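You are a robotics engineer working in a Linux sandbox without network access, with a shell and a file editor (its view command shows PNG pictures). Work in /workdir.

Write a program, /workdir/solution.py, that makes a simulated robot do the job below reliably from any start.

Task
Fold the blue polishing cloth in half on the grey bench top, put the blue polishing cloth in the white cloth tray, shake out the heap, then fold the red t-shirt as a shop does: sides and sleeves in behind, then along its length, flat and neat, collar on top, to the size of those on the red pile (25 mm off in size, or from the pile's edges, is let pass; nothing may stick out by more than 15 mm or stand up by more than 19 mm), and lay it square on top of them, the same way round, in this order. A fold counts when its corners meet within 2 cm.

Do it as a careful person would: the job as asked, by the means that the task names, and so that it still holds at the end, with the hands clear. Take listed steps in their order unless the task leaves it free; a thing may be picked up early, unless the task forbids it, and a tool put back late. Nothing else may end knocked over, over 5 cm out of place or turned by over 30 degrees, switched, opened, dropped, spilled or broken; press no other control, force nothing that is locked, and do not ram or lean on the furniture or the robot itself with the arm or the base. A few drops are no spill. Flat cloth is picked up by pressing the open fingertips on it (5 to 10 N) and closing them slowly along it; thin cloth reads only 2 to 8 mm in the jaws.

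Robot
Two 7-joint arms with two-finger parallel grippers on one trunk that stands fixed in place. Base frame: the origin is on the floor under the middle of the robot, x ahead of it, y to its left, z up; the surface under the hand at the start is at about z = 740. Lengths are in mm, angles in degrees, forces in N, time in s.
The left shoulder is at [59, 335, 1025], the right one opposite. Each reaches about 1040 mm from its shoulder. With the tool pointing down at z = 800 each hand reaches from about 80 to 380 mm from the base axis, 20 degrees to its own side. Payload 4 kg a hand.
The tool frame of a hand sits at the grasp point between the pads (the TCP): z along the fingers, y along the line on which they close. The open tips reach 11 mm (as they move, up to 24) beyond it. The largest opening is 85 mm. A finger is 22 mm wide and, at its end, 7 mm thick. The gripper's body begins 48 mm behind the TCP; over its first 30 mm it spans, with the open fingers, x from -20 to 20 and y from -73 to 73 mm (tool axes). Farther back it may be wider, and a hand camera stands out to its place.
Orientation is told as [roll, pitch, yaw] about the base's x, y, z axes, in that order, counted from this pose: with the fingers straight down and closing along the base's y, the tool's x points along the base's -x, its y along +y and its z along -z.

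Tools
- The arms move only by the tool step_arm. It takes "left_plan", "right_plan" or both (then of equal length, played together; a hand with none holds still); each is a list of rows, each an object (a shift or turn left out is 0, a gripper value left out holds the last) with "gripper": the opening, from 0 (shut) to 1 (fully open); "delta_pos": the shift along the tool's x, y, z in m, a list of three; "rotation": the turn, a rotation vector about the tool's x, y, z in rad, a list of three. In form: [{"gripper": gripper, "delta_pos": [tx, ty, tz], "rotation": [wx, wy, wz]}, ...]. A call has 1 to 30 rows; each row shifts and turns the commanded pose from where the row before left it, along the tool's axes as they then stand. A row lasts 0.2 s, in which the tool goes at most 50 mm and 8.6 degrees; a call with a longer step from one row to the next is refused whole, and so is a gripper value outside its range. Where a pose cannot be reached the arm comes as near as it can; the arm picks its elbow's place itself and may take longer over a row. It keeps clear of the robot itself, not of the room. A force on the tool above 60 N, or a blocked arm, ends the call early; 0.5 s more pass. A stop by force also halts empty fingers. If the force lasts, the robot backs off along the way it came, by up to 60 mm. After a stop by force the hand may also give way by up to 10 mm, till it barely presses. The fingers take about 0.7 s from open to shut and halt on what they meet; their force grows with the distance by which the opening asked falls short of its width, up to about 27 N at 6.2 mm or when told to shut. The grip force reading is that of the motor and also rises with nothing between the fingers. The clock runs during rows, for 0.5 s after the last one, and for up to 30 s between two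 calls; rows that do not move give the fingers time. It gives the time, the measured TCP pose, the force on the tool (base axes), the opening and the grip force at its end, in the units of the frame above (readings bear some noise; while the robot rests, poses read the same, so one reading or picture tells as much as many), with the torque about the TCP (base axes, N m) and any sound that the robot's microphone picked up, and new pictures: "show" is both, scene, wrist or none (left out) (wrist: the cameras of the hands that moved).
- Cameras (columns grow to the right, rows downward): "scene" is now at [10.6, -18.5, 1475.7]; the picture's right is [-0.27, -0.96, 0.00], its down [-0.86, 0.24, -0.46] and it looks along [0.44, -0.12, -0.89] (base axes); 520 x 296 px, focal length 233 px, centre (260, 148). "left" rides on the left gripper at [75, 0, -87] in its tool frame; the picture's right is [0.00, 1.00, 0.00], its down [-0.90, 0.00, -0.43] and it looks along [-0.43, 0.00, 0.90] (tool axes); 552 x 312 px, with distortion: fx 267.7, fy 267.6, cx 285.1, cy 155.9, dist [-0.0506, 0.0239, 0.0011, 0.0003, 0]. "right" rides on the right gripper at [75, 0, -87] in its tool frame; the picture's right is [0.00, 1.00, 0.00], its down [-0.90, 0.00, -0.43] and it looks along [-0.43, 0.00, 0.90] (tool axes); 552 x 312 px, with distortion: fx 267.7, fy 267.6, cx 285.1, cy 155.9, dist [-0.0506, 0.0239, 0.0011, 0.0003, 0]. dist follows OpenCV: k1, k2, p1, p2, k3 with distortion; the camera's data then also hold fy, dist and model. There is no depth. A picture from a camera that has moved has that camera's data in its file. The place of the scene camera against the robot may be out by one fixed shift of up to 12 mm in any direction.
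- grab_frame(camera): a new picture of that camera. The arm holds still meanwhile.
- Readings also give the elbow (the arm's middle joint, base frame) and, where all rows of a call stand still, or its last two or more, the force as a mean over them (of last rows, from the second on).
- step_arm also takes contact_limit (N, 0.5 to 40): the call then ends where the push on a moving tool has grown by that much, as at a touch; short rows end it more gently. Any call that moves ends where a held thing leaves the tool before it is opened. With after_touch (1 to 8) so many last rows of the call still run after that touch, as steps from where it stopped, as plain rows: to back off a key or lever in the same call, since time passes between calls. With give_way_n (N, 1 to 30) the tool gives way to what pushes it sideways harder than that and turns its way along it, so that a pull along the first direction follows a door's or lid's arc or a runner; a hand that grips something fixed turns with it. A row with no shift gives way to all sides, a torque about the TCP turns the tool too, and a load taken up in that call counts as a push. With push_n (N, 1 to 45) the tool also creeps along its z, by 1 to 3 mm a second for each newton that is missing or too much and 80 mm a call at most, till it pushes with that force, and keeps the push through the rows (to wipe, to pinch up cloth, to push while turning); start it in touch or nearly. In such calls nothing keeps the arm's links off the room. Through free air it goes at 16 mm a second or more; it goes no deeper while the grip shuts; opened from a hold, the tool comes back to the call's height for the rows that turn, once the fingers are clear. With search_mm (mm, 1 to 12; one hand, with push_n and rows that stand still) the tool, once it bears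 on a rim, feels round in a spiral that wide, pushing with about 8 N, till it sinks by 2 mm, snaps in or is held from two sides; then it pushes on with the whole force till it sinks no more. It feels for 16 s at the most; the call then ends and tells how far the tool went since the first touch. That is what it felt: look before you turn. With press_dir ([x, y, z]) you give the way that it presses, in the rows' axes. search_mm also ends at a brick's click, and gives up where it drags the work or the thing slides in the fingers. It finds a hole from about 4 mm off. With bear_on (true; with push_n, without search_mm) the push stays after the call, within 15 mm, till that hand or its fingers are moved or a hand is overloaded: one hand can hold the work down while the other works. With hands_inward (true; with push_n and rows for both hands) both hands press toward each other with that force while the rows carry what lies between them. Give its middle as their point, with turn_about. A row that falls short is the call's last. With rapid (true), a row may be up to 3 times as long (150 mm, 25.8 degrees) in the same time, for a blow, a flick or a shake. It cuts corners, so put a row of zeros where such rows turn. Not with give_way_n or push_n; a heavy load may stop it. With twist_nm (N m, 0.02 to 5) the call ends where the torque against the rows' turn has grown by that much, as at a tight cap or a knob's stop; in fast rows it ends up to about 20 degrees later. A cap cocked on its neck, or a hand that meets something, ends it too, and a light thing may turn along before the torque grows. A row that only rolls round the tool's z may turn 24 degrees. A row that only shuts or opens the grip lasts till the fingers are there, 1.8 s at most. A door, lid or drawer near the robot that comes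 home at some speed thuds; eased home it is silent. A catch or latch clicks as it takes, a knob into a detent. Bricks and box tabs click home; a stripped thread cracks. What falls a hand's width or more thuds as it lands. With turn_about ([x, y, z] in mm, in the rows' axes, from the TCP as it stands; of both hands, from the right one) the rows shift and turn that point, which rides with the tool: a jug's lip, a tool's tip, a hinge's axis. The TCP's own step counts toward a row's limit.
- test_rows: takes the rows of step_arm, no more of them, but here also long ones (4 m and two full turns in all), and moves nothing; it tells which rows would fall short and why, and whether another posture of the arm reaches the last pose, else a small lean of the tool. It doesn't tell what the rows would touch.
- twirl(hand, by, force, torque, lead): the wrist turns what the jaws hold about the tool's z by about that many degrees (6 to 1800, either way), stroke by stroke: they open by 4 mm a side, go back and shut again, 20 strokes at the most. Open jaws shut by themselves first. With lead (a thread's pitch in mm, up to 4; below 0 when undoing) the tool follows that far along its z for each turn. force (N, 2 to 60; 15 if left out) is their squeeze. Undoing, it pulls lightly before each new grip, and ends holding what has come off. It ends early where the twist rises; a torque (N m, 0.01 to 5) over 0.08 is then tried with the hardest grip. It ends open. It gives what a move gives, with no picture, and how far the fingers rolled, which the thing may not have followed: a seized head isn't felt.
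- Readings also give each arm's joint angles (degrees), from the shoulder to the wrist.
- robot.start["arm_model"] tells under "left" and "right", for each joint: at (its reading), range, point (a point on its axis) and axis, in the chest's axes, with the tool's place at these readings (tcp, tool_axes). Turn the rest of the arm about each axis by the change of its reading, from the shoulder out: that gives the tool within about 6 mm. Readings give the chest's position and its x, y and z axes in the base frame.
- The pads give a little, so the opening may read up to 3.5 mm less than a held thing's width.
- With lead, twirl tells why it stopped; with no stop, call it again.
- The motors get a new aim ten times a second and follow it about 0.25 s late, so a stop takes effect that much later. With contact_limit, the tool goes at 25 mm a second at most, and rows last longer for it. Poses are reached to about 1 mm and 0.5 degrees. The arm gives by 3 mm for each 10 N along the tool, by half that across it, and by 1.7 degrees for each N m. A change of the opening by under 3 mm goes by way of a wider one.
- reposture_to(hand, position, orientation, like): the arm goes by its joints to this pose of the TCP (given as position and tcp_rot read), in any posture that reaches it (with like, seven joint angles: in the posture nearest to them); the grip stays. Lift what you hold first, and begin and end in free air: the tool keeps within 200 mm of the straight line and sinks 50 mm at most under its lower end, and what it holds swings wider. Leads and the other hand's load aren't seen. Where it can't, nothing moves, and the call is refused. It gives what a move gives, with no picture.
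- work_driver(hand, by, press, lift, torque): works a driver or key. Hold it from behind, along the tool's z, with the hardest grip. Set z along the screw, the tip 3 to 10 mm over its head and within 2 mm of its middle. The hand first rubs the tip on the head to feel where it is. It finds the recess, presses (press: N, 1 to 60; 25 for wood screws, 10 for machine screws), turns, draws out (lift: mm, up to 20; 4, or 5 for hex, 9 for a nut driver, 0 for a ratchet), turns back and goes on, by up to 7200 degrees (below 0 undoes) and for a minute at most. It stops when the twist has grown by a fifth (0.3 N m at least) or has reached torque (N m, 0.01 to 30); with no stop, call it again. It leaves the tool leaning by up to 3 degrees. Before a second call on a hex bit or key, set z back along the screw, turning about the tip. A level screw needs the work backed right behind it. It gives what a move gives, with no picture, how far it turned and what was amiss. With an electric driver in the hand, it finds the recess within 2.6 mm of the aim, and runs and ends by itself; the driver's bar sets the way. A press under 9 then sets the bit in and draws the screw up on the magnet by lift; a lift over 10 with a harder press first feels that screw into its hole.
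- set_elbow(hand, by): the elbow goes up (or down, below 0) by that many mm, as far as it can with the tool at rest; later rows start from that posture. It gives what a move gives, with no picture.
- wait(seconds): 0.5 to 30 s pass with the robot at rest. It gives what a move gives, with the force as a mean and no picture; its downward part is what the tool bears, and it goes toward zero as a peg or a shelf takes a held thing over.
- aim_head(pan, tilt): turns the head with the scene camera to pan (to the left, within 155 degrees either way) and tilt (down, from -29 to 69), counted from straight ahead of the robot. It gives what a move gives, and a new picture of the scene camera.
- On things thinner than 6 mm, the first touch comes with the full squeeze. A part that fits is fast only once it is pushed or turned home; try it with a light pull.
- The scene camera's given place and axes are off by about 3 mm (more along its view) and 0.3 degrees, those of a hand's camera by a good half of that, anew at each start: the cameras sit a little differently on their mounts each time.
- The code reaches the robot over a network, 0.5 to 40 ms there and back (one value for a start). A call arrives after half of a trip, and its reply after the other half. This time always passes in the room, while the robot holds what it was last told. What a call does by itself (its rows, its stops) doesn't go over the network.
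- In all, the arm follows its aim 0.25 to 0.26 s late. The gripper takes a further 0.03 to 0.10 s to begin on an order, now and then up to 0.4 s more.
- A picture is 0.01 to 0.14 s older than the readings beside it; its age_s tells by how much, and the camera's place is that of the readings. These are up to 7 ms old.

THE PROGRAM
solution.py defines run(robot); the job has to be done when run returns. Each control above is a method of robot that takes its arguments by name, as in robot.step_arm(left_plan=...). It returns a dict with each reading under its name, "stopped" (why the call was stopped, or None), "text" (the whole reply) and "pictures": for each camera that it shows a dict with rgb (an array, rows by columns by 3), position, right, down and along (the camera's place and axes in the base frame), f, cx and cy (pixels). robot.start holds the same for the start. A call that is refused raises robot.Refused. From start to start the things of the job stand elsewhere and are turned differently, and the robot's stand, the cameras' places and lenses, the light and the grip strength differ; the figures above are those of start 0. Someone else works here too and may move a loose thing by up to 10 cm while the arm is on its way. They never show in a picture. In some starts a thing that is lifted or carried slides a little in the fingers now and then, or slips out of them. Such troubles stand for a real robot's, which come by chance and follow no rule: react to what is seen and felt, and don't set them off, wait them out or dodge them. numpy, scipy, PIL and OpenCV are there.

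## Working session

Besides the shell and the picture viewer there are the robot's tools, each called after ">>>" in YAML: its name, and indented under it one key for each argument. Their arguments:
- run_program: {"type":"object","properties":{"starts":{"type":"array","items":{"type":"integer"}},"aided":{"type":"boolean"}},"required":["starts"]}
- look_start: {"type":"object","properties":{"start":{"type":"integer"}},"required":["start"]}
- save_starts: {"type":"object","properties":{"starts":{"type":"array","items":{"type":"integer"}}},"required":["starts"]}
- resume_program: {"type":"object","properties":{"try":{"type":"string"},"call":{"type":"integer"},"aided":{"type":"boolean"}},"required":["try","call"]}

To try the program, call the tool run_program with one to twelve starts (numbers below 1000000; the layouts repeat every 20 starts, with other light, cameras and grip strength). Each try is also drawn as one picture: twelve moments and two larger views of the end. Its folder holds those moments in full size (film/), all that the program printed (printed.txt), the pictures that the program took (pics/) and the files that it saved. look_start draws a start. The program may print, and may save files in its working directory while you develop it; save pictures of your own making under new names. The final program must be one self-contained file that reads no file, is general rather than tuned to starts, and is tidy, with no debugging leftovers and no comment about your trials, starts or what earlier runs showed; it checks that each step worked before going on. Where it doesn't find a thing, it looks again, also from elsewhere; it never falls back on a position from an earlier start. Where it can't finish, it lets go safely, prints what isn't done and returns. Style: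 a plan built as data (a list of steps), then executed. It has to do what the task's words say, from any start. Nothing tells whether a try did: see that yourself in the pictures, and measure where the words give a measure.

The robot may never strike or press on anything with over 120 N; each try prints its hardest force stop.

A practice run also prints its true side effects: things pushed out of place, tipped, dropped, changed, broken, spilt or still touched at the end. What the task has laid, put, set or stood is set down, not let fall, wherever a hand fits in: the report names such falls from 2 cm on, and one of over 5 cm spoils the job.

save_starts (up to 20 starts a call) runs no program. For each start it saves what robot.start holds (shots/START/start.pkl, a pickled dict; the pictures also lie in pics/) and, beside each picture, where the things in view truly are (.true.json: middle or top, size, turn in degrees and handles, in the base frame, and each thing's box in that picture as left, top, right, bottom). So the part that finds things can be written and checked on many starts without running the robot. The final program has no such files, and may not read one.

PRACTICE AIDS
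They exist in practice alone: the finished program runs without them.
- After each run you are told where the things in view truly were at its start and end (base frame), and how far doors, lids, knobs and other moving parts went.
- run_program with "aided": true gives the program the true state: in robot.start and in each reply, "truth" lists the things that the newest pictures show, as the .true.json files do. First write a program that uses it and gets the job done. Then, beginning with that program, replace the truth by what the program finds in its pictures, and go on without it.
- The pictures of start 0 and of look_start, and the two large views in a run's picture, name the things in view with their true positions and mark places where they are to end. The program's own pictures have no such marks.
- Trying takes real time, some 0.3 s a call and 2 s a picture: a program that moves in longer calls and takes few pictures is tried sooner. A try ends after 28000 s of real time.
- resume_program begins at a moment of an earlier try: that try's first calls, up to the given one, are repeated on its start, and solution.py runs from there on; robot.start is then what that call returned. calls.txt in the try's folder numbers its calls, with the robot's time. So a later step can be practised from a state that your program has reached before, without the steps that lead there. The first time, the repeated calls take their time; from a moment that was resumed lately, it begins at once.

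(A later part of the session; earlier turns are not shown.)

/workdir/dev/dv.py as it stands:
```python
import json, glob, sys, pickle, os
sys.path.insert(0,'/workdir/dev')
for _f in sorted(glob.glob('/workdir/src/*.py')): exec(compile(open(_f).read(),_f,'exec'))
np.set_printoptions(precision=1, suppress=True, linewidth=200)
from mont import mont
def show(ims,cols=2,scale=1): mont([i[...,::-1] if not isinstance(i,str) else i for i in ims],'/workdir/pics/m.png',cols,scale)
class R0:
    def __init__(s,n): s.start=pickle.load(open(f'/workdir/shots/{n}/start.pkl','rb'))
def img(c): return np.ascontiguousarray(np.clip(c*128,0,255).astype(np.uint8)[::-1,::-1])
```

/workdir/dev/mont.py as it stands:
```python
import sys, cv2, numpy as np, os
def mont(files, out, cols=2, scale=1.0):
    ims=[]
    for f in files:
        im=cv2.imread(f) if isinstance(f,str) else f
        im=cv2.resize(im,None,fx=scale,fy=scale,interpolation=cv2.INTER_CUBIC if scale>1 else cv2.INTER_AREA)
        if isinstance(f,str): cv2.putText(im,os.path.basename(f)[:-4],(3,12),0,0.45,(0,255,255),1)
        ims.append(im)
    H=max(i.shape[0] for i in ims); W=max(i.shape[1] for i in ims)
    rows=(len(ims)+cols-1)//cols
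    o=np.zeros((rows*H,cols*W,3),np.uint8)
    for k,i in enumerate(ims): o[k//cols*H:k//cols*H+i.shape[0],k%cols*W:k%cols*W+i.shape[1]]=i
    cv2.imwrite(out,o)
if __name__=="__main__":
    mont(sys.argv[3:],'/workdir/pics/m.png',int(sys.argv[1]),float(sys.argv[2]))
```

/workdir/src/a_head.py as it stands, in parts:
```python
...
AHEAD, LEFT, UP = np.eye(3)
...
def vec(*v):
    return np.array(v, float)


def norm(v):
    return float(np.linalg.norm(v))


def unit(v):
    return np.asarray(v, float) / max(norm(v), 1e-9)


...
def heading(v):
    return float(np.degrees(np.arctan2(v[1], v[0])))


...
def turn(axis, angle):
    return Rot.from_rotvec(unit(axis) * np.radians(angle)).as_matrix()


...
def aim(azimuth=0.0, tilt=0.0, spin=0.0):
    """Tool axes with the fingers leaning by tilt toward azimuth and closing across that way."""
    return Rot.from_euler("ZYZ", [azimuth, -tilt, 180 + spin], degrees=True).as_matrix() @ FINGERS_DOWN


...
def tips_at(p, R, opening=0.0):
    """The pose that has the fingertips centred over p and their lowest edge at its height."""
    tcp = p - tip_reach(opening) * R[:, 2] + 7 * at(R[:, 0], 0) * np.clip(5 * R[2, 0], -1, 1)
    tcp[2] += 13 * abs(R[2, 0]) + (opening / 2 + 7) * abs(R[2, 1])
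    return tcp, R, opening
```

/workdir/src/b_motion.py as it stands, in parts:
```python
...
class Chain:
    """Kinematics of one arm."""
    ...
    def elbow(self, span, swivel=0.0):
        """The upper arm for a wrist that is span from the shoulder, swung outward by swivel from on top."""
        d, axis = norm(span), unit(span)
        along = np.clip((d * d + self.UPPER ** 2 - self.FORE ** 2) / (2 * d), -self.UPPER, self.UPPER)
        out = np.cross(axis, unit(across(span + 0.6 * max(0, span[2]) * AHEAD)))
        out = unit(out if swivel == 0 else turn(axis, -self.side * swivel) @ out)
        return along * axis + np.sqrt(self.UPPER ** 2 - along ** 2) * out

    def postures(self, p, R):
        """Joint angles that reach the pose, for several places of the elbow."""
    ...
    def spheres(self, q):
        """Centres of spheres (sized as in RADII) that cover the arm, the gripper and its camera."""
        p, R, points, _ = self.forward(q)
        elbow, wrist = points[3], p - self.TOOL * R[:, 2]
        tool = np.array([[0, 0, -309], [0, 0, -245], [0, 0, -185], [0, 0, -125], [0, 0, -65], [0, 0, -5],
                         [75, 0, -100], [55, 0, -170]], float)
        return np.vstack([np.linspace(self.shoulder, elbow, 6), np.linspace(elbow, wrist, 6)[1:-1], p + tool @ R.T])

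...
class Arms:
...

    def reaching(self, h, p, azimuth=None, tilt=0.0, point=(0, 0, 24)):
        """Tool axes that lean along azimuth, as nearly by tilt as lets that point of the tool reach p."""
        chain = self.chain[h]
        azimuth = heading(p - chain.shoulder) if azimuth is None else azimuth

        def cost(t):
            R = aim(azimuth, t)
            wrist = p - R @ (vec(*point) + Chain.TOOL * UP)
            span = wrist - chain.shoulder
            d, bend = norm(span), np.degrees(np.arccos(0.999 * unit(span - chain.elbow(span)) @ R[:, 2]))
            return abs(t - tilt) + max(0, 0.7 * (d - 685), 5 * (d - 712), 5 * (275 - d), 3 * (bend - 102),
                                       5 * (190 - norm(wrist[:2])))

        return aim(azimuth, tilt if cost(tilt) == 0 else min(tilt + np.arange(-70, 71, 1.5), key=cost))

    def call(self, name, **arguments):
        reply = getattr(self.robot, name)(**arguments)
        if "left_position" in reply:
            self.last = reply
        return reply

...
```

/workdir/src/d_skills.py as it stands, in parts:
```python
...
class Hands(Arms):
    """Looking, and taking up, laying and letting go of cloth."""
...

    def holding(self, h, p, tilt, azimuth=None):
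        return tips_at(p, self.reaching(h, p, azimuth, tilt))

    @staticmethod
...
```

>>> run_program:
  starts: [0,1,2,3,4,5,6,7]
  aided: true

```text
start 0: the program ran to its end; ended at 139 s after 69 calls; force stops 0; side effects: none; picture: runs/008_start0/film.png
truly, at the start (base frame, mm): blue polishing cloth middle [722.0, 288.0, 741.0], its own corners [[594.0, 419.0, 742.0], [589.0, 169.0, 741.0], [842.0, 162.0, 741.0], [846.0, 412.0, 741.0]], 100% lying open; grey bench top top [598.0, -165.0, 740.0], turned -90.0 degrees; white cloth tray top [427.0, 221.0, 744.0], turned -101.0 degrees; red t-shirt middle [462.0, -133.0, 784.0], its own corners (two of the hem, then the upper outer ends) [[368.0, -140.0, 743.0], [472.0, -114.0, 742.0], [381.0, -258.0, 752.0], [393.0, -73.0, 741.0]], the middle of its top edge [571.0, -164.0, 744.0], 12% lying open; white cloth tray middle [427.0, 221.0, 752.0], turned -101.0 degrees
truly, at the end (base frame, mm): blue polishing cloth middle [712.0, 58.0, 747.0], its own corners [[789.0, 163.0, 741.0], [772.0, -24.0, 741.0], [759.0, -60.0, 741.0], [760.0, 176.0, 743.0]], 46% lying open; grey bench top top [598.0, -165.0, 740.0], turned -90.0 degrees; white cloth tray top [427.0, 221.0, 744.0], turned -101.0 degrees; red t-shirt middle [462.0, -133.0, 784.0], its own corners (two of the hem, then the upper outer ends) [[368.0, -140.0, 743.0], [472.0, -114.0, 742.0], [381.0, -258.0, 752.0], [393.0, -73.0, 741.0]], the middle of its top edge [571.0, -164.0, 744.0], 12% lying open; white cloth tray middle [427.0, 221.0, 752.0], turned -101.0 degrees

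start 1: the program ran to its end; ended at 194 s after 81 calls; force stops 0; side effects: none; picture: runs/008_start1/film.png
truly, at the start (base frame, mm): blue polishing cloth middle [722.0, 288.0, 741.0], its own corners [[594.0, 419.0, 742.0], [589.0, 169.0, 741.0], [842.0, 162.0, 741.0], [846.0, 412.0, 741.0]], 100% lying open; white cloth tray top [368.0, 218.0, 744.0], turned -76.0 degrees; red t-shirt middle [462.0, -133.0, 784.0], its own corners (two of the hem, then the upper outer ends) [[368.0, -140.0, 743.0], [472.0, -114.0, 742.0], [381.0, -258.0, 752.0], [393.0, -73.0, 741.0]], the middle of its top edge [571.0, -164.0, 744.0], 12% lying open; white cloth tray middle [368.0, 218.0, 752.0], turned -76.0 degrees
truly, at the end (base frame, mm): blue polishing cloth middle [656.0, 60.0, 750.0], its own corners [[710.0, 180.0, 741.0], [718.0, 23.0, 741.0], [722.0, 23.0, 742.0], [693.0, 151.0, 743.0]], 38% lying open; grey bench top top [598.0, -165.0, 740.0], turned -90.0 degrees; white cloth tray top [368.0, 218.0, 744.0], turned -76.0 degrees; red t-shirt middle [457.0, -132.0, 777.0], its own corners (two of the hem, then the upper outer ends) [[366.0, -141.0, 742.0], [470.0, -114.0, 741.0], [383.0, -260.0, 751.0], [389.0, -73.0, 741.0]], the middle of its top edge [572.0, -165.0, 744.0], 12% lying open; white cloth tray middle [368.0, 218.0, 752.0], turned -76.0 degrees; folded red t-shirt middle [495.0, -524.0, 777.0], turned -77.0 degrees

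start 2: the program ran to its end; ended at 173 s after 78 calls; force stops 0; side effects: none; picture: runs/008_start2/film.png
truly, at the start (base frame, mm): blue polishing cloth middle [722.0, 288.0, 741.0], its own corners [[594.0, 419.0, 742.0], [589.0, 169.0, 741.0], [842.0, 162.0, 741.0], [846.0, 412.0, 741.0]], 100% lying open; grey bench top top [598.0, -165.0, 740.0], turned -90.0 degrees; white cloth tray top [421.0, 247.0, 744.0], turned -107.0 degrees; red t-shirt middle [477.0, -154.0, 794.0], its own corners (two of the hem, then the upper outer ends) [[560.0, -193.0, 742.0], [535.0, -175.0, 742.0], [566.0, -105.0, 766.0], [555.0, -113.0, 741.0]], the middle of its top edge [448.0, -144.0, 827.0], 10% lying open; white cloth tray middle [421.0, 247.0, 752.0], turned -107.0 degrees
truly, at the end (base frame, mm): blue polishing cloth middle [708.0, 60.0, 749.0], its own corners [[786.0, 170.0, 741.0], [754.0, 31.0, 742.0], [768.0, -22.0, 741.0], [768.0, 154.0, 743.0]], 44% lying open; grey bench top top [598.0, -165.0, 740.0], turned -90.0 degrees; white cloth tray top [421.0, 247.0, 744.0], turned -107.0 degrees; red t-shirt middle [477.0, -154.0, 794.0], its own corners (two of the hem, then the upper outer ends) [[560.0, -193.0, 742.0], [535.0, -175.0, 742.0], [566.0, -105.0, 766.0], [555.0, -113.0, 741.0]], the middle of its top edge [448.0, -144.0, 827.0], 10% lying open; white cloth tray middle [421.0, 247.0, 752.0], turned -107.0 degrees

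start 3: the program ran to its end; ended at 137 s after 76 calls; force stops 0; side effects: none; picture: runs/008_start3/film.png
truly, at the start (base frame, mm): blue polishing cloth middle [722.0, 288.0, 741.0], its own corners [[594.0, 419.0, 742.0], [589.0, 170.0, 741.0], [842.0, 163.0, 741.0], [846.0, 412.0, 741.0]], 100% lying open; grey bench top top [598.0, -165.0, 740.0], turned -90.0 degrees; white cloth tray top [418.0, 247.0, 744.0], turned -80.0 degrees; red t-shirt middle [462.0, -132.0, 784.0], its own corners (two of the hem, then the upper outer ends) [[368.0, -140.0, 743.0], [472.0, -114.0, 742.0], [381.0, -258.0, 752.0], [393.0, -73.0, 741.0]], the middle of its top edge [571.0, -164.0, 744.0], 12% lying open; white cloth tray middle [418.0, 247.0, 752.0], turned -80.0 degrees
truly, at the end (base frame, mm): blue polishing cloth middle [684.0, 58.0, 747.0], its own corners [[738.0, 192.0, 741.0], [762.0, -20.0, 744.0], [719.0, -68.0, 741.0], [745.0, 161.0, 743.0]], 48% lying open; grey bench top top [598.0, -165.0, 740.0], turned -90.0 degrees; white cloth tray top [418.0, 247.0, 744.0], turned -80.0 degrees; red t-shirt middle [462.0, -132.0, 784.0], its own corners (two of the hem, then the upper outer ends) [[368.0, -140.0, 743.0], [472.0, -114.0, 742.0], [381.0, -258.0, 752.0], [393.0, -73.0, 741.0]], the middle of its top edge [571.0, -164.0, 744.0], 12% lying open; white cloth tray middle [418.0, 247.0, 752.0], turned -80.0 degrees

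start 4: the program ran to its end; ended at 181 s after 80 calls; force stops 0; side effects: none; picture: runs/008_start4/film.png
truly, at the start (base frame, mm): blue polishing cloth middle [722.0, 288.0, 741.0], its own corners [[594.0, 419.0, 742.0], [589.0, 169.0, 741.0], [842.0, 162.0, 741.0], [846.0, 412.0, 741.0]], 100% lying open; white cloth tray top [350.0, 286.0, 744.0], turned -81.0 degrees; red t-shirt middle [462.0, -157.0, 794.0], its own corners (two of the hem, then the upper outer ends) [[380.0, -118.0, 742.0], [405.0, -136.0, 742.0], [374.0, -205.0, 766.0], [385.0, -198.0, 741.0]], the middle of its top edge [492.0, -167.0, 827.0], 10% lying open; white cloth tray middle [350.0, 286.0, 752.0], turned -81.0 degrees
truly, at the end (base frame, mm): blue polishing cloth middle [659.0, 59.0, 746.0], its own corners [[732.0, 175.0, 741.0], [653.0, -54.0, 741.0], [721.0, -46.0, 741.0], [729.0, 168.0, 744.0]], 48% lying open; grey bench top top [598.0, -165.0, 740.0], turned -90.0 degrees; white cloth tray top [350.0, 286.0, 744.0], turned -81.0 degrees; red t-shirt middle [467.0, -166.0, 777.0], its own corners (two of the hem, then the upper outer ends) [[375.0, -115.0, 742.0], [402.0, -136.0, 742.0], [373.0, -216.0, 770.0], [380.0, -204.0, 741.0]], the middle of its top edge [516.0, -211.0, 789.0], 13% lying open; white cloth tray middle [350.0, 286.0, 752.0], turned -81.0 degrees

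start 5: the program ran to its end; ended at 205 s after 85 calls; force stops 0; side effects: none; picture: runs/008_start5/film.png
truly, at the start (base frame, mm): blue polishing cloth middle [722.0, 288.0, 741.0], its own corners [[594.0, 419.0, 742.0], [589.0, 169.0, 741.0], [842.0, 162.0, 741.0], [846.0, 412.0, 741.0]], 100% lying open; grey bench top top [598.0, -165.0, 740.0], turned -90.0 degrees; white cloth tray top [354.0, 212.0, 744.0], turned -93.0 degrees; red t-shirt middle [462.0, -133.0, 784.0], its own corners (two of the hem, then the upper outer ends) [[368.0, -140.0, 743.0], [472.0, -114.0, 742.0], [381.0, -258.0, 752.0], [393.0, -73.0, 741.0]], the middle of its top edge [571.0, -164.0, 744.0], 12% lying open; white cloth tray middle [354.0, 212.0, 752.0], turned -93.0 degrees
truly, at the end (base frame, mm): blue polishing cloth middle [663.0, 54.0, 747.0], its own corners [[736.0, 168.0, 741.0], [691.0, -34.0, 741.0], [711.0, -61.0, 741.0], [729.0, 167.0, 743.0]], 50% lying open; grey bench top top [598.0, -165.0, 740.0], turned -90.0 degrees; white cloth tray top [354.0, 212.0, 744.0], turned -93.0 degrees; red t-shirt middle [461.0, -129.0, 778.0], its own corners (two of the hem, then the upper outer ends) [[367.0, -141.0, 742.0], [471.0, -113.0, 741.0], [389.0, -266.0, 752.0], [390.0, -73.0, 741.0]], the middle of its top edge [572.0, -164.0, 744.0], 12% lying open; white cloth tray middle [354.0, 212.0, 752.0], turned -93.0 degrees

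start 6: the program ran to its end; ended at 152 s after 76 calls; force stops 0; side effects: none; picture: runs/008_start6/film.png
truly, at the start (base frame, mm): blue polishing cloth middle [722.0, 288.0, 741.0], its own corners [[594.0, 419.0, 742.0], [589.0, 169.0, 741.0], [842.0, 162.0, 741.0], [846.0, 412.0, 741.0]], 100% lying open; grey bench top top [598.0, -165.0, 740.0], turned -90.0 degrees; white cloth tray top [439.0, 267.0, 744.0], turned -94.0 degrees; red t-shirt middle [478.0, -178.0, 784.0], its own corners (two of the hem, then the upper outer ends) [[572.0, -170.0, 743.0], [468.0, -196.0, 742.0], [559.0, -53.0, 752.0], [547.0, -237.0, 741.0]], the middle of its top edge [369.0, -146.0, 744.0], 12% lying open; white cloth tray middle [439.0, 267.0, 752.0], turned -94.0 degrees
truly, at the end (base frame, mm): blue polishing cloth middle [716.0, 59.0, 743.0], its own corners [[780.0, 192.0, 741.0], [782.0, -55.0, 741.0], [743.0, -76.0, 741.0], [782.0, 170.0, 743.0]], 55% lying open; grey bench top top [598.0, -165.0, 740.0], turned -90.0 degrees; white cloth tray top [439.0, 267.0, 744.0], turned -94.0 degrees; red t-shirt middle [478.0, -178.0, 784.0], its own corners (two of the hem, then the upper outer ends) [[572.0, -170.0, 743.0], [468.0, -196.0, 742.0], [558.0, -52.0, 751.0], [547.0, -237.0, 741.0]], the middle of its top edge [369.0, -146.0, 744.0], 12% lying open; white cloth tray middle [439.0, 267.0, 752.0], turned -94.0 degrees

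start 7: the program ran to its end; ended at 152 s after 72 calls; force stops 0; side effects: none; picture: runs/008_start7/film.png
truly, at the start (base frame, mm): blue polishing cloth middle [722.0, 288.0, 741.0], its own corners [[594.0, 419.0, 742.0], [589.0, 169.0, 741.0], [842.0, 162.0, 741.0], [846.0, 412.0, 741.0]], 100% lying open; grey bench top top [598.0, -165.0, 740.0], turned -90.0 degrees; white cloth tray top [414.0, 218.0, 744.0], turned -70.0 degrees; red t-shirt middle [478.0, -178.0, 784.0], its own corners (two of the hem, then the upper outer ends) [[572.0, -170.0, 743.0], [468.0, -196.0, 742.0], [559.0, -53.0, 752.0], [547.0, -237.0, 741.0]], the middle of its top edge [369.0, -146.0, 744.0], 12% lying open; white cloth tray middle [414.0, 218.0, 752.0], turned -70.0 degrees
truly, at the end (base frame, mm): blue polishing cloth middle [724.0, 61.0, 743.0], its own corners [[785.0, 189.0, 741.0], [778.0, -58.0, 741.0], [778.0, -65.0, 743.0], [779.0, 184.0, 743.0]], 53% lying open; grey bench top top [598.0, -165.0, 740.0], turned -90.0 degrees; white cloth tray top [418.0, 216.0, 744.0], turned -70.0 degrees; red t-shirt middle [478.0, -178.0, 784.0], its own corners (two of the hem, then the upper outer ends) [[572.0, -170.0, 743.0], [468.0, -196.0, 742.0], [559.0, -53.0, 752.0], [547.0, -237.0, 741.0]], the middle of its top edge [369.0, -146.0, 744.0], 12% lying open; white cloth tray middle [418.0, 216.0, 752.0], turned -70.0 degrees
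```

```bash
cd /workdir; for n in 0 1 2 3 4 5 6 7; do echo "== $n"; awk '/T blue/{g=$4" "$5" top "$9} /RESULT variant/{v=$3$4$5$6} /RESULT held/{v=v" held "$3" "$4} /FAILED/{v=v" "$0} /! /{v=v" "$0} /see .*cloth/{if(k++>1)print v, g, $5,$6,$7}' runs/008_start$n/log.txt | cut -c1-220; done; cat dev/bv.py; grep -A14 -m1 'RESULT variant' runs/008_start1/log.txt | cut -c1-200
```

```text
== 0
 [-1,-5,-2] [-24,-7,0] top 772.0 122 248 
(22,40,0,7) held 2.2 2.7 [7,-2,-2] [-9,0,-2] top 756.0 124 245 
(38,56,2,7) held 8.7 3.4 [22,-5,-2] [19,36,0] top 759.0 124 242 
(30,48,10,3) held 2.2 7.3 [28,-8,-2] [12,25,-1] top 766.0 122 238 
(30,48,0,7) held 2.3 8.0 [29,-13,-2] [13,36,0] top 774.0 124 224 
== 1
 [-4,-4,-2] [-19,-4,0] top 773.0 122 250 
(30,48,0,7)     ! stopped in row 4 (left hand): the held thing left the tool; the commanded pose is now the measured one RESULT FAILED the robot stopped (stopped in row 4 (left hand): the held thing left the tool; the co
(28,50,20,4) held 1.9 3.0 [7,4,-2] [-95,-24,0] top 771.0 126 220 
(22,60,55,3) held 1.8 1.7 [8,8,-2] [-103,-28,-1] top 776.0 125 211 
(30,48,4,7) held 1.7 1.7 [17,29,-2] [-4,0,-1] top 774.0 117 197 
== 2
 [1,10,-2] [8,9,-2] top 755.0 123 252 
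(30,48,4,7) held 2.6 3.2 [5,11,-2] [-22,20,0] top 770.0 120 248 
(24,50,45,4) held 2.1 2.8 [2,14,-2] [-7,22,0] top 781.0 122 227 
(22,40,0,7) held 2.3 2.5 [4,16,-2] [-12,45,0] top 778.0 120 222 
(38,56,2,7) held 3.3 2.8 [18,16,-2] [-14,53,1] top 776.0 113 219 
== 3
 [1,13,-2] [23,11,-1] top 766.0 125 257 
(38,56,2,7) held 2.5 2.8 [2,18,-2] [26,2,-1] top 769.0 123 250 
(30,48,10,3) held 3.6 3.3 [-3,27,-2] [40,18,1] top 768.0 121 258 
(30,48,0,7) held 2.9 3.3 [5,35,-2] [35,14,1] top 766.0 124 256 
(28,50,20,4) held 3.5 3.6 [-7,31,-2] [43,48,3] top 766.0 116 255 
== 4
 [1,12,-2] [22,10,-2] top 766.0 123 254 
(28,50,20,4) held 2.3 2.0 [5,2,-2] [-1,16,0] top 767.0 125 245 
(22,60,55,3) held 2.2 2.0 [3,3,-2] [-4,34,0] top 766.0 126 241 
(30,48,4,7) held 2.5 3.4 [3,1,-2] [-59,8,0] top 770.0 126 238 
(24,50,45,4) held 2.3 1.8 [3,7,-3] [-68,-8,0] top 771.0 126 229 
== 5
 [-1,-4,-2] [-21,-4,0] top 772.0 122 249 
(24,50,45,4) held 1.7 2.4 [4,2,-2] [-8,3,-1] top 756.0 124 248 
(22,40,0,7) held 2.5 2.0 [5,1,-2] [-5,8,-2] top 767.0 124 247 
(38,56,2,7) held 2.8 3.2 [37,-2,0] [-43,7,0] top 766.0 121 238 
(30,48,10,3) held 2.0 2.9 [7,1,-2] [-20,27,0] top 769.0 124 234 
== 6
 [2,1,-2] [-3,0,-2] top 770.0 124 249 
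(30,48,10,3) held 2.3 2.2 [3,5,-2] [4,5,-2] top 769.0 124 250 
(30,48,0,7) held 2.0 2.9 [4,10,-2] [12,11,-1] top 759.0 122 250 
(28,50,20,4) held 2.5 2.7 [-1,17,-1] [21,15,0] top 762.0 123 253 
(22,60,55,3) held 2.2 1.7 [-1,22,-2] [40,21,0] top 762.0 124 251 
== 7
 [-20,2,0] [-18,1,0] top 772.0 129 252 
(22,60,55,3) RESULT FAILED the left hand holds nothing [-20,0,0] [-20,-1,0] top 762.0 126 253 
(30,48,4,7) held 2.3 2.3 [-2,3,-1] [-54,37,0] top 779.0 123 250 
(24,50,45,4) held 2.1 1.6 [-2,4,-1] [-55,38,0] top 761.0 123 248 
(22,40,0,7) held 2.3 1.6 [6,5,-2] [0,7,-2] top 758.0 124 252 
import sys,glob,cv2,re,numpy as np
from mont import mont
ims=[]
for n in sys.argv[2:]:
    d=f'/workdir/runs/{sys.argv[1]}_start{n}'
    for l in open(d+'/log.txt'):
        m=re.match(r'\s+see (v\d+_cloth) (\S+) \S+ (\d+) (\d+)',l)
        if m and min(int(m[3]),int(m[4]))<220:
            c=eval(m[2]); u,v=int((538-c[1])/2),int((1026-c[0])/2)
            im=cv2.copyMakeBorder(cv2.imread(f'{d}/{m[1]}.jpg'),100,100,100,100,0)[v+45:v+155,u+15:u+185]
            im=cv2.resize(im,None,fx=1.6,fy=1.6,interpolation=cv2.INTER_CUBIC); cv2.putText(im,n+' '+m[1][:4],(3,12),0,0.4,(0,255,255),1); ims.append(im)
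mont(ims,'/workdir/pics/m.png',5)
RESULT variant (30, 48, 0, 7)
[30 102s t=69.1] pinch/begin 11 | l [611,150,900] F[-0.8,0.0,-0.5] o85.2 j[29,44,22,70,-16,69,-96] | r [610,-44,900] F[-0.1,0.3,-0.4] o85.5 j[32,49,11,58,-9,74,67]
[31 105s t=70.8] regrip/pinch 6 | l [612,149,763] F[-0.2,0.8,2.4] o48.4 j[28,54,19,77,-20,51,-94] | r [610,-45,764] F[-0.6,-0.2,4.2] o48.0 j[32,58,10,66,-10,57,68]
[32 106s t=71.5] regrip/pinch 1 | l [613,149,763] F[0.3,0.2,6.5] o49.1 j[28,54,19,77,-20,51,-94] | r [610,-45,763] F[0.5,-0.7,4.5] o48.6 j[32,58,10,66,-10,57,68]
[33 108s t=72.2] regrip/pinch 1 | l [613,149,763] F[0.1,1.3,5.1] o49.1 j[28,54,19,77,-20,51,-94] | r [611,-45,763] F[0.0,-1.0,6.4] o48.6 j[32,58,10,66,-10,57,68]
[34 116s t=74.5] regrip/pinch 8 | l [637,148,766] F[-2.3,-0.4,9.0] o7.8 j[27,57,19,71,-20,55,-94] | r [633,-43,767] F[-1.7,0.7,7.1] o2.3 j[31,61,10,59,-10,60,69]
   T blue gap [-5,-3,-1] [-7,-2,-2] c [672,55,744] top 769.0
[35 120s t=75.7] regrip/carry 5 | l [636,150,823] F[0.8,0.6,2.9] o0.0 j[27,52,20,69,-18,61,-95] | r [632,-45,823] F[-0.6,-0.2,-0.4] o2.3 j[30,56,9,58,-9,67,68] 
    ! stopped in row 4 (left hand): the held thing left the tool; the commanded pose is now the measured one
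   T blue gap [-4,2,-1] [-11,1,-2] c [649,30,756] top 825.0
RESULT FAILED the robot stopped (stopped in row 4 (left hand): the held thing left the tool; the commanded pose is now the measured one)
[36 126s t=78.8] let_go 3 | l [634,150,821] F[0.0,-0.2,0.0] o49.9 j[27,52,20,70,-18,61,-95] | r [633,-45,824] F[0.9,-0.8,0.0] o50.6 j[30,56,9,57,-9,67,68]
[37 127s t=80.0] let_go 3 | l [635,148,939] F[0.3,-0.4,0.1] o49.9 j[27,45,22,60,-16,77,-97] | r [630,-46,939] F[0.3,0.2,-0.7] o50.6 j[30,50,9,48,-7,82,67]
[38 129s t=83.5] close_up/begin 11 | l [649,71,966] F[-1.1,-0.4,0.2] o85.3 j[29,40,5,66,4,61,-28] | r [492,-313,1174] F[-0.1,0.0,0.1] o85.2 j[-15,12,11,82,-39,91,96]
   see v039_cloth [647,31,742] -5.0 126 222
```

```bash
cd /workdir/dev && python - <<'E'
import cv2,glob
from mont import mont
ims=[]
for n in range(8):
    for f in sorted(glob.glob(f'/workdir/runs/008_start{n}/v*_cloth.jpg'))[2:7]:
        im=cv2.imread(f)[100:230,160:320]; ims.append(cv2.resize(im,None,fx=1,fy=1))
mont(ims,'/workdir/pics/m.png',10)
E
```

```text
(no output)
```

View /workdir/pics/m.png

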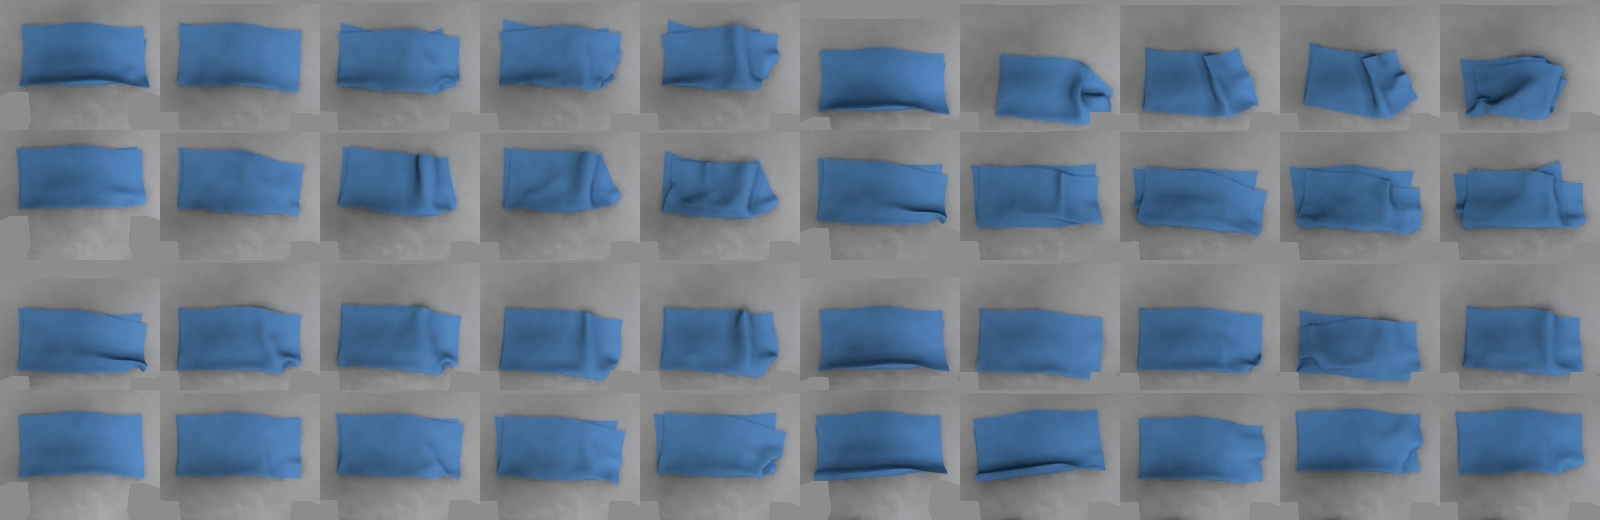

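```bash
cd /workdir && python - <<'E'
def sub(f,a,b,n=1):
    s=open(f).read(); assert a in s,(f,a); open(f,'w').write(s.replace(a,b,n))
s=open('src/b_motion.py').read()
i=s.index('    def reaching('); j=s.index('    def call(')
s=s[:i]+'''    def awkwardness(self, h, p, R, point=(0, 0, 24)):
        """0 if an arm easily brings that point of its tool to p with these axes, else more."""
        chain = self.chain[h]
        wrist = p - R @ (vec(*point) + Chain.TOOL * UP)
        span = wrist - chain.shoulder
        d, bend = norm(span), np.degrees(np.arccos(0.999 * unit(span - chain.elbow(span)) @ R[:, 2]))
        return max(0, 0.7 * (d - 690), 5 * (d - 712), 5 * (275 - d), 3 * (bend - 102), 5 * (190 - norm(wrist[:2])))

    def reaching(self, h, p, azimuth=None, tilt=0.0, point=(0, 0, 24)):
        """Tool axes that lean along azimuth, as nearly by tilt as lets that point of the tool reach p."""
        azimuth = heading(p - self.chain[h].shoulder) if azimuth is None else azimuth

        def cost(t):
            return abs(t - tilt) + self.awkwardness(h, p, aim(azimuth, t), point)

        return aim(azimuth, tilt if cost(tilt) == 0 else min(tilt + np.arange(-70, 71, 1.5), key=cost))

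    def nearest(self, h, p, R):
        """The tool axes nearest to R with which the fingertips reach p."""
        def bent(v):
            return R @ Rot.from_rotvec(np.radians([v[0], v[1], 0])).as_matrix()

        if self.awkwardness(h, p, R) == 0:
            return R
        return bent(optimize.minimize(lambda v: norm(v) + self.awkwardness(h, p, bent(v)), (0, 0), method="Nelder-Mead",
                                      tol=0.5, options={"initial_simplex": [(0, 0), (15, 0), (0, 15)]}).x)

'''+s[j:]
open('src/b_motion.py','w').write(s)
sub('src/d_skills.py','''    def holding(self, h, p, tilt, azimuth=None):
        return tips_at(p, self.reaching(h, p, azimuth, tilt))
''','''    def holding(self, h, p, tilt, azimuth=None, yaw=None):
        """The pose with shut fingertips at p, leaning along azimuth and turned as if it had leant along yaw."""
        azimuth = heading(p - self.chain[h].shoulder) if azimuth is None else azimuth
        return tips_at(p, self.reaching(h, p, azimuth, tilt) @ turn(UP, 0 if yaw is None else azimuth - yaw))
''')
E
cat > dev/t6.py <<'E'
from dv import *
j=Hands(R0(0))
def pair_gap(PL,PR):
    best=[]
    for hl in j.HALVES[:1]:
      for ql in j.chain['left'].postures(PL[0],PL[1]@hl):
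        for hr in j.HALVES:
          for qr in j.chain['right'].postures(PR[0],PR[1]@hr)[:4]:
            a,b=j.chain['left'].spheres(ql),j.chain['right'].spheres(qr)
            best.append(((np.linalg.norm(a[:,None]-b,axis=-1)-Chain.RADII[:,None]-Chain.RADII).min(),a[5].round(),))
    d={}
    for g,e in best: d[tuple(e//20*20)]=max(d.get(tuple(e//20*20),-999),round(g))
    return list(d.values())
for cx in (520,570):
  for y in (430,480):
    for az in (10,-20,-40,-60):
        PL=j.holding('left',vec(cx+200,y,1370),70,az,0); PR=j.holding('right',vec(cx-200,y,1370),70,None,0)
        print(cx,y,az,PL[1][:,2].round(2)*10,PR[1][:,2].round(2)*10,pair_gap(PL,PR))
E
cd dev; python t6.py
```

```text
520 430 10 [ 9.3  1.6 -3.4] [ 3.   8.9 -3.4] [-46, -22, -21, -13, -3, 4, 3, 7]
520 430 -20 [ 8.8 -3.2 -3.4] [ 3.   8.9 -3.4] [-9, 43, 69, 84, 96, 105, 111]
520 430 -40 [ 7.2 -6.1 -3.3] [ 3.   8.9 -3.4] [0, 46, 79, 105, 104, 128, 143, 151, 153]
520 430 -60 [ 4.9 -8.5  1.8] [ 3.   8.9 -3.4] [67, 93, 126, 163, 196, 196, 222, 243]
520 480 10 [ 9.3  1.6 -3.4] [ 2.9  9.1 -2.8] [-47, -20, -17, -10, -2, -8, -5]
520 480 -20 [ 8.8 -3.2 -3.4] [ 2.9  9.1 -2.8] [-25, 29, 50, 69, 65, 81, 89, 94]
520 480 -40 [ 7.4 -6.3 -2.3] [ 2.9  9.1 -2.8] [-8, 35, 66, 93, 116, 116, 135, 135, 146, 152]
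520 480 -60 [ 4.6 -8.   3.8] [ 2.9  9.1 -2.8] [84, 96, 123, 159, 196, 224, 248]
570 430 10 [ 9.3  1.6 -3.4] [ 3.6  8.7 -3.4] [-55, -27, -26, -20, -10, -2, -7, -5]
570 430 -20 [ 8.8 -3.2 -3.4] [ 3.6  8.7 -3.4] [-6, 41, 62, 78, 88, 90, 95, 99]
570 430 -40 [ 7.5 -6.3 -1.8] [ 3.6  8.7 -3.4] [24, 67, 96, 124, 143, 157, 168, 172]
570 430 -60 [ 4.4 -7.6  4.8] [ 3.6  8.7 -3.4] [105, 122, 151, 188, 225, 254, 277]
570 480 10 [ 9.3  1.6 -3.4] [ 3.5  9.1 -2.3] [-51, -20, -20, -18, -12, -6, -14, -15]
570 480 -20 [ 8.8 -3.2 -3.4] [ 3.5  9.1 -2.3] [-19, 25, 43, 59, 72, 80, 81, 83]
570 480 -40 [ 7.6 -6.4 -0.8] [ 3.5  9.1 -2.3] [20, 56, 84, 112, 134, 150, 161]
570 480 -60 [ 4.3 -7.4  5.2] [ 3.5  9.1 -2.3] [142, 149, 163, 184, 206, 228, 247]
```

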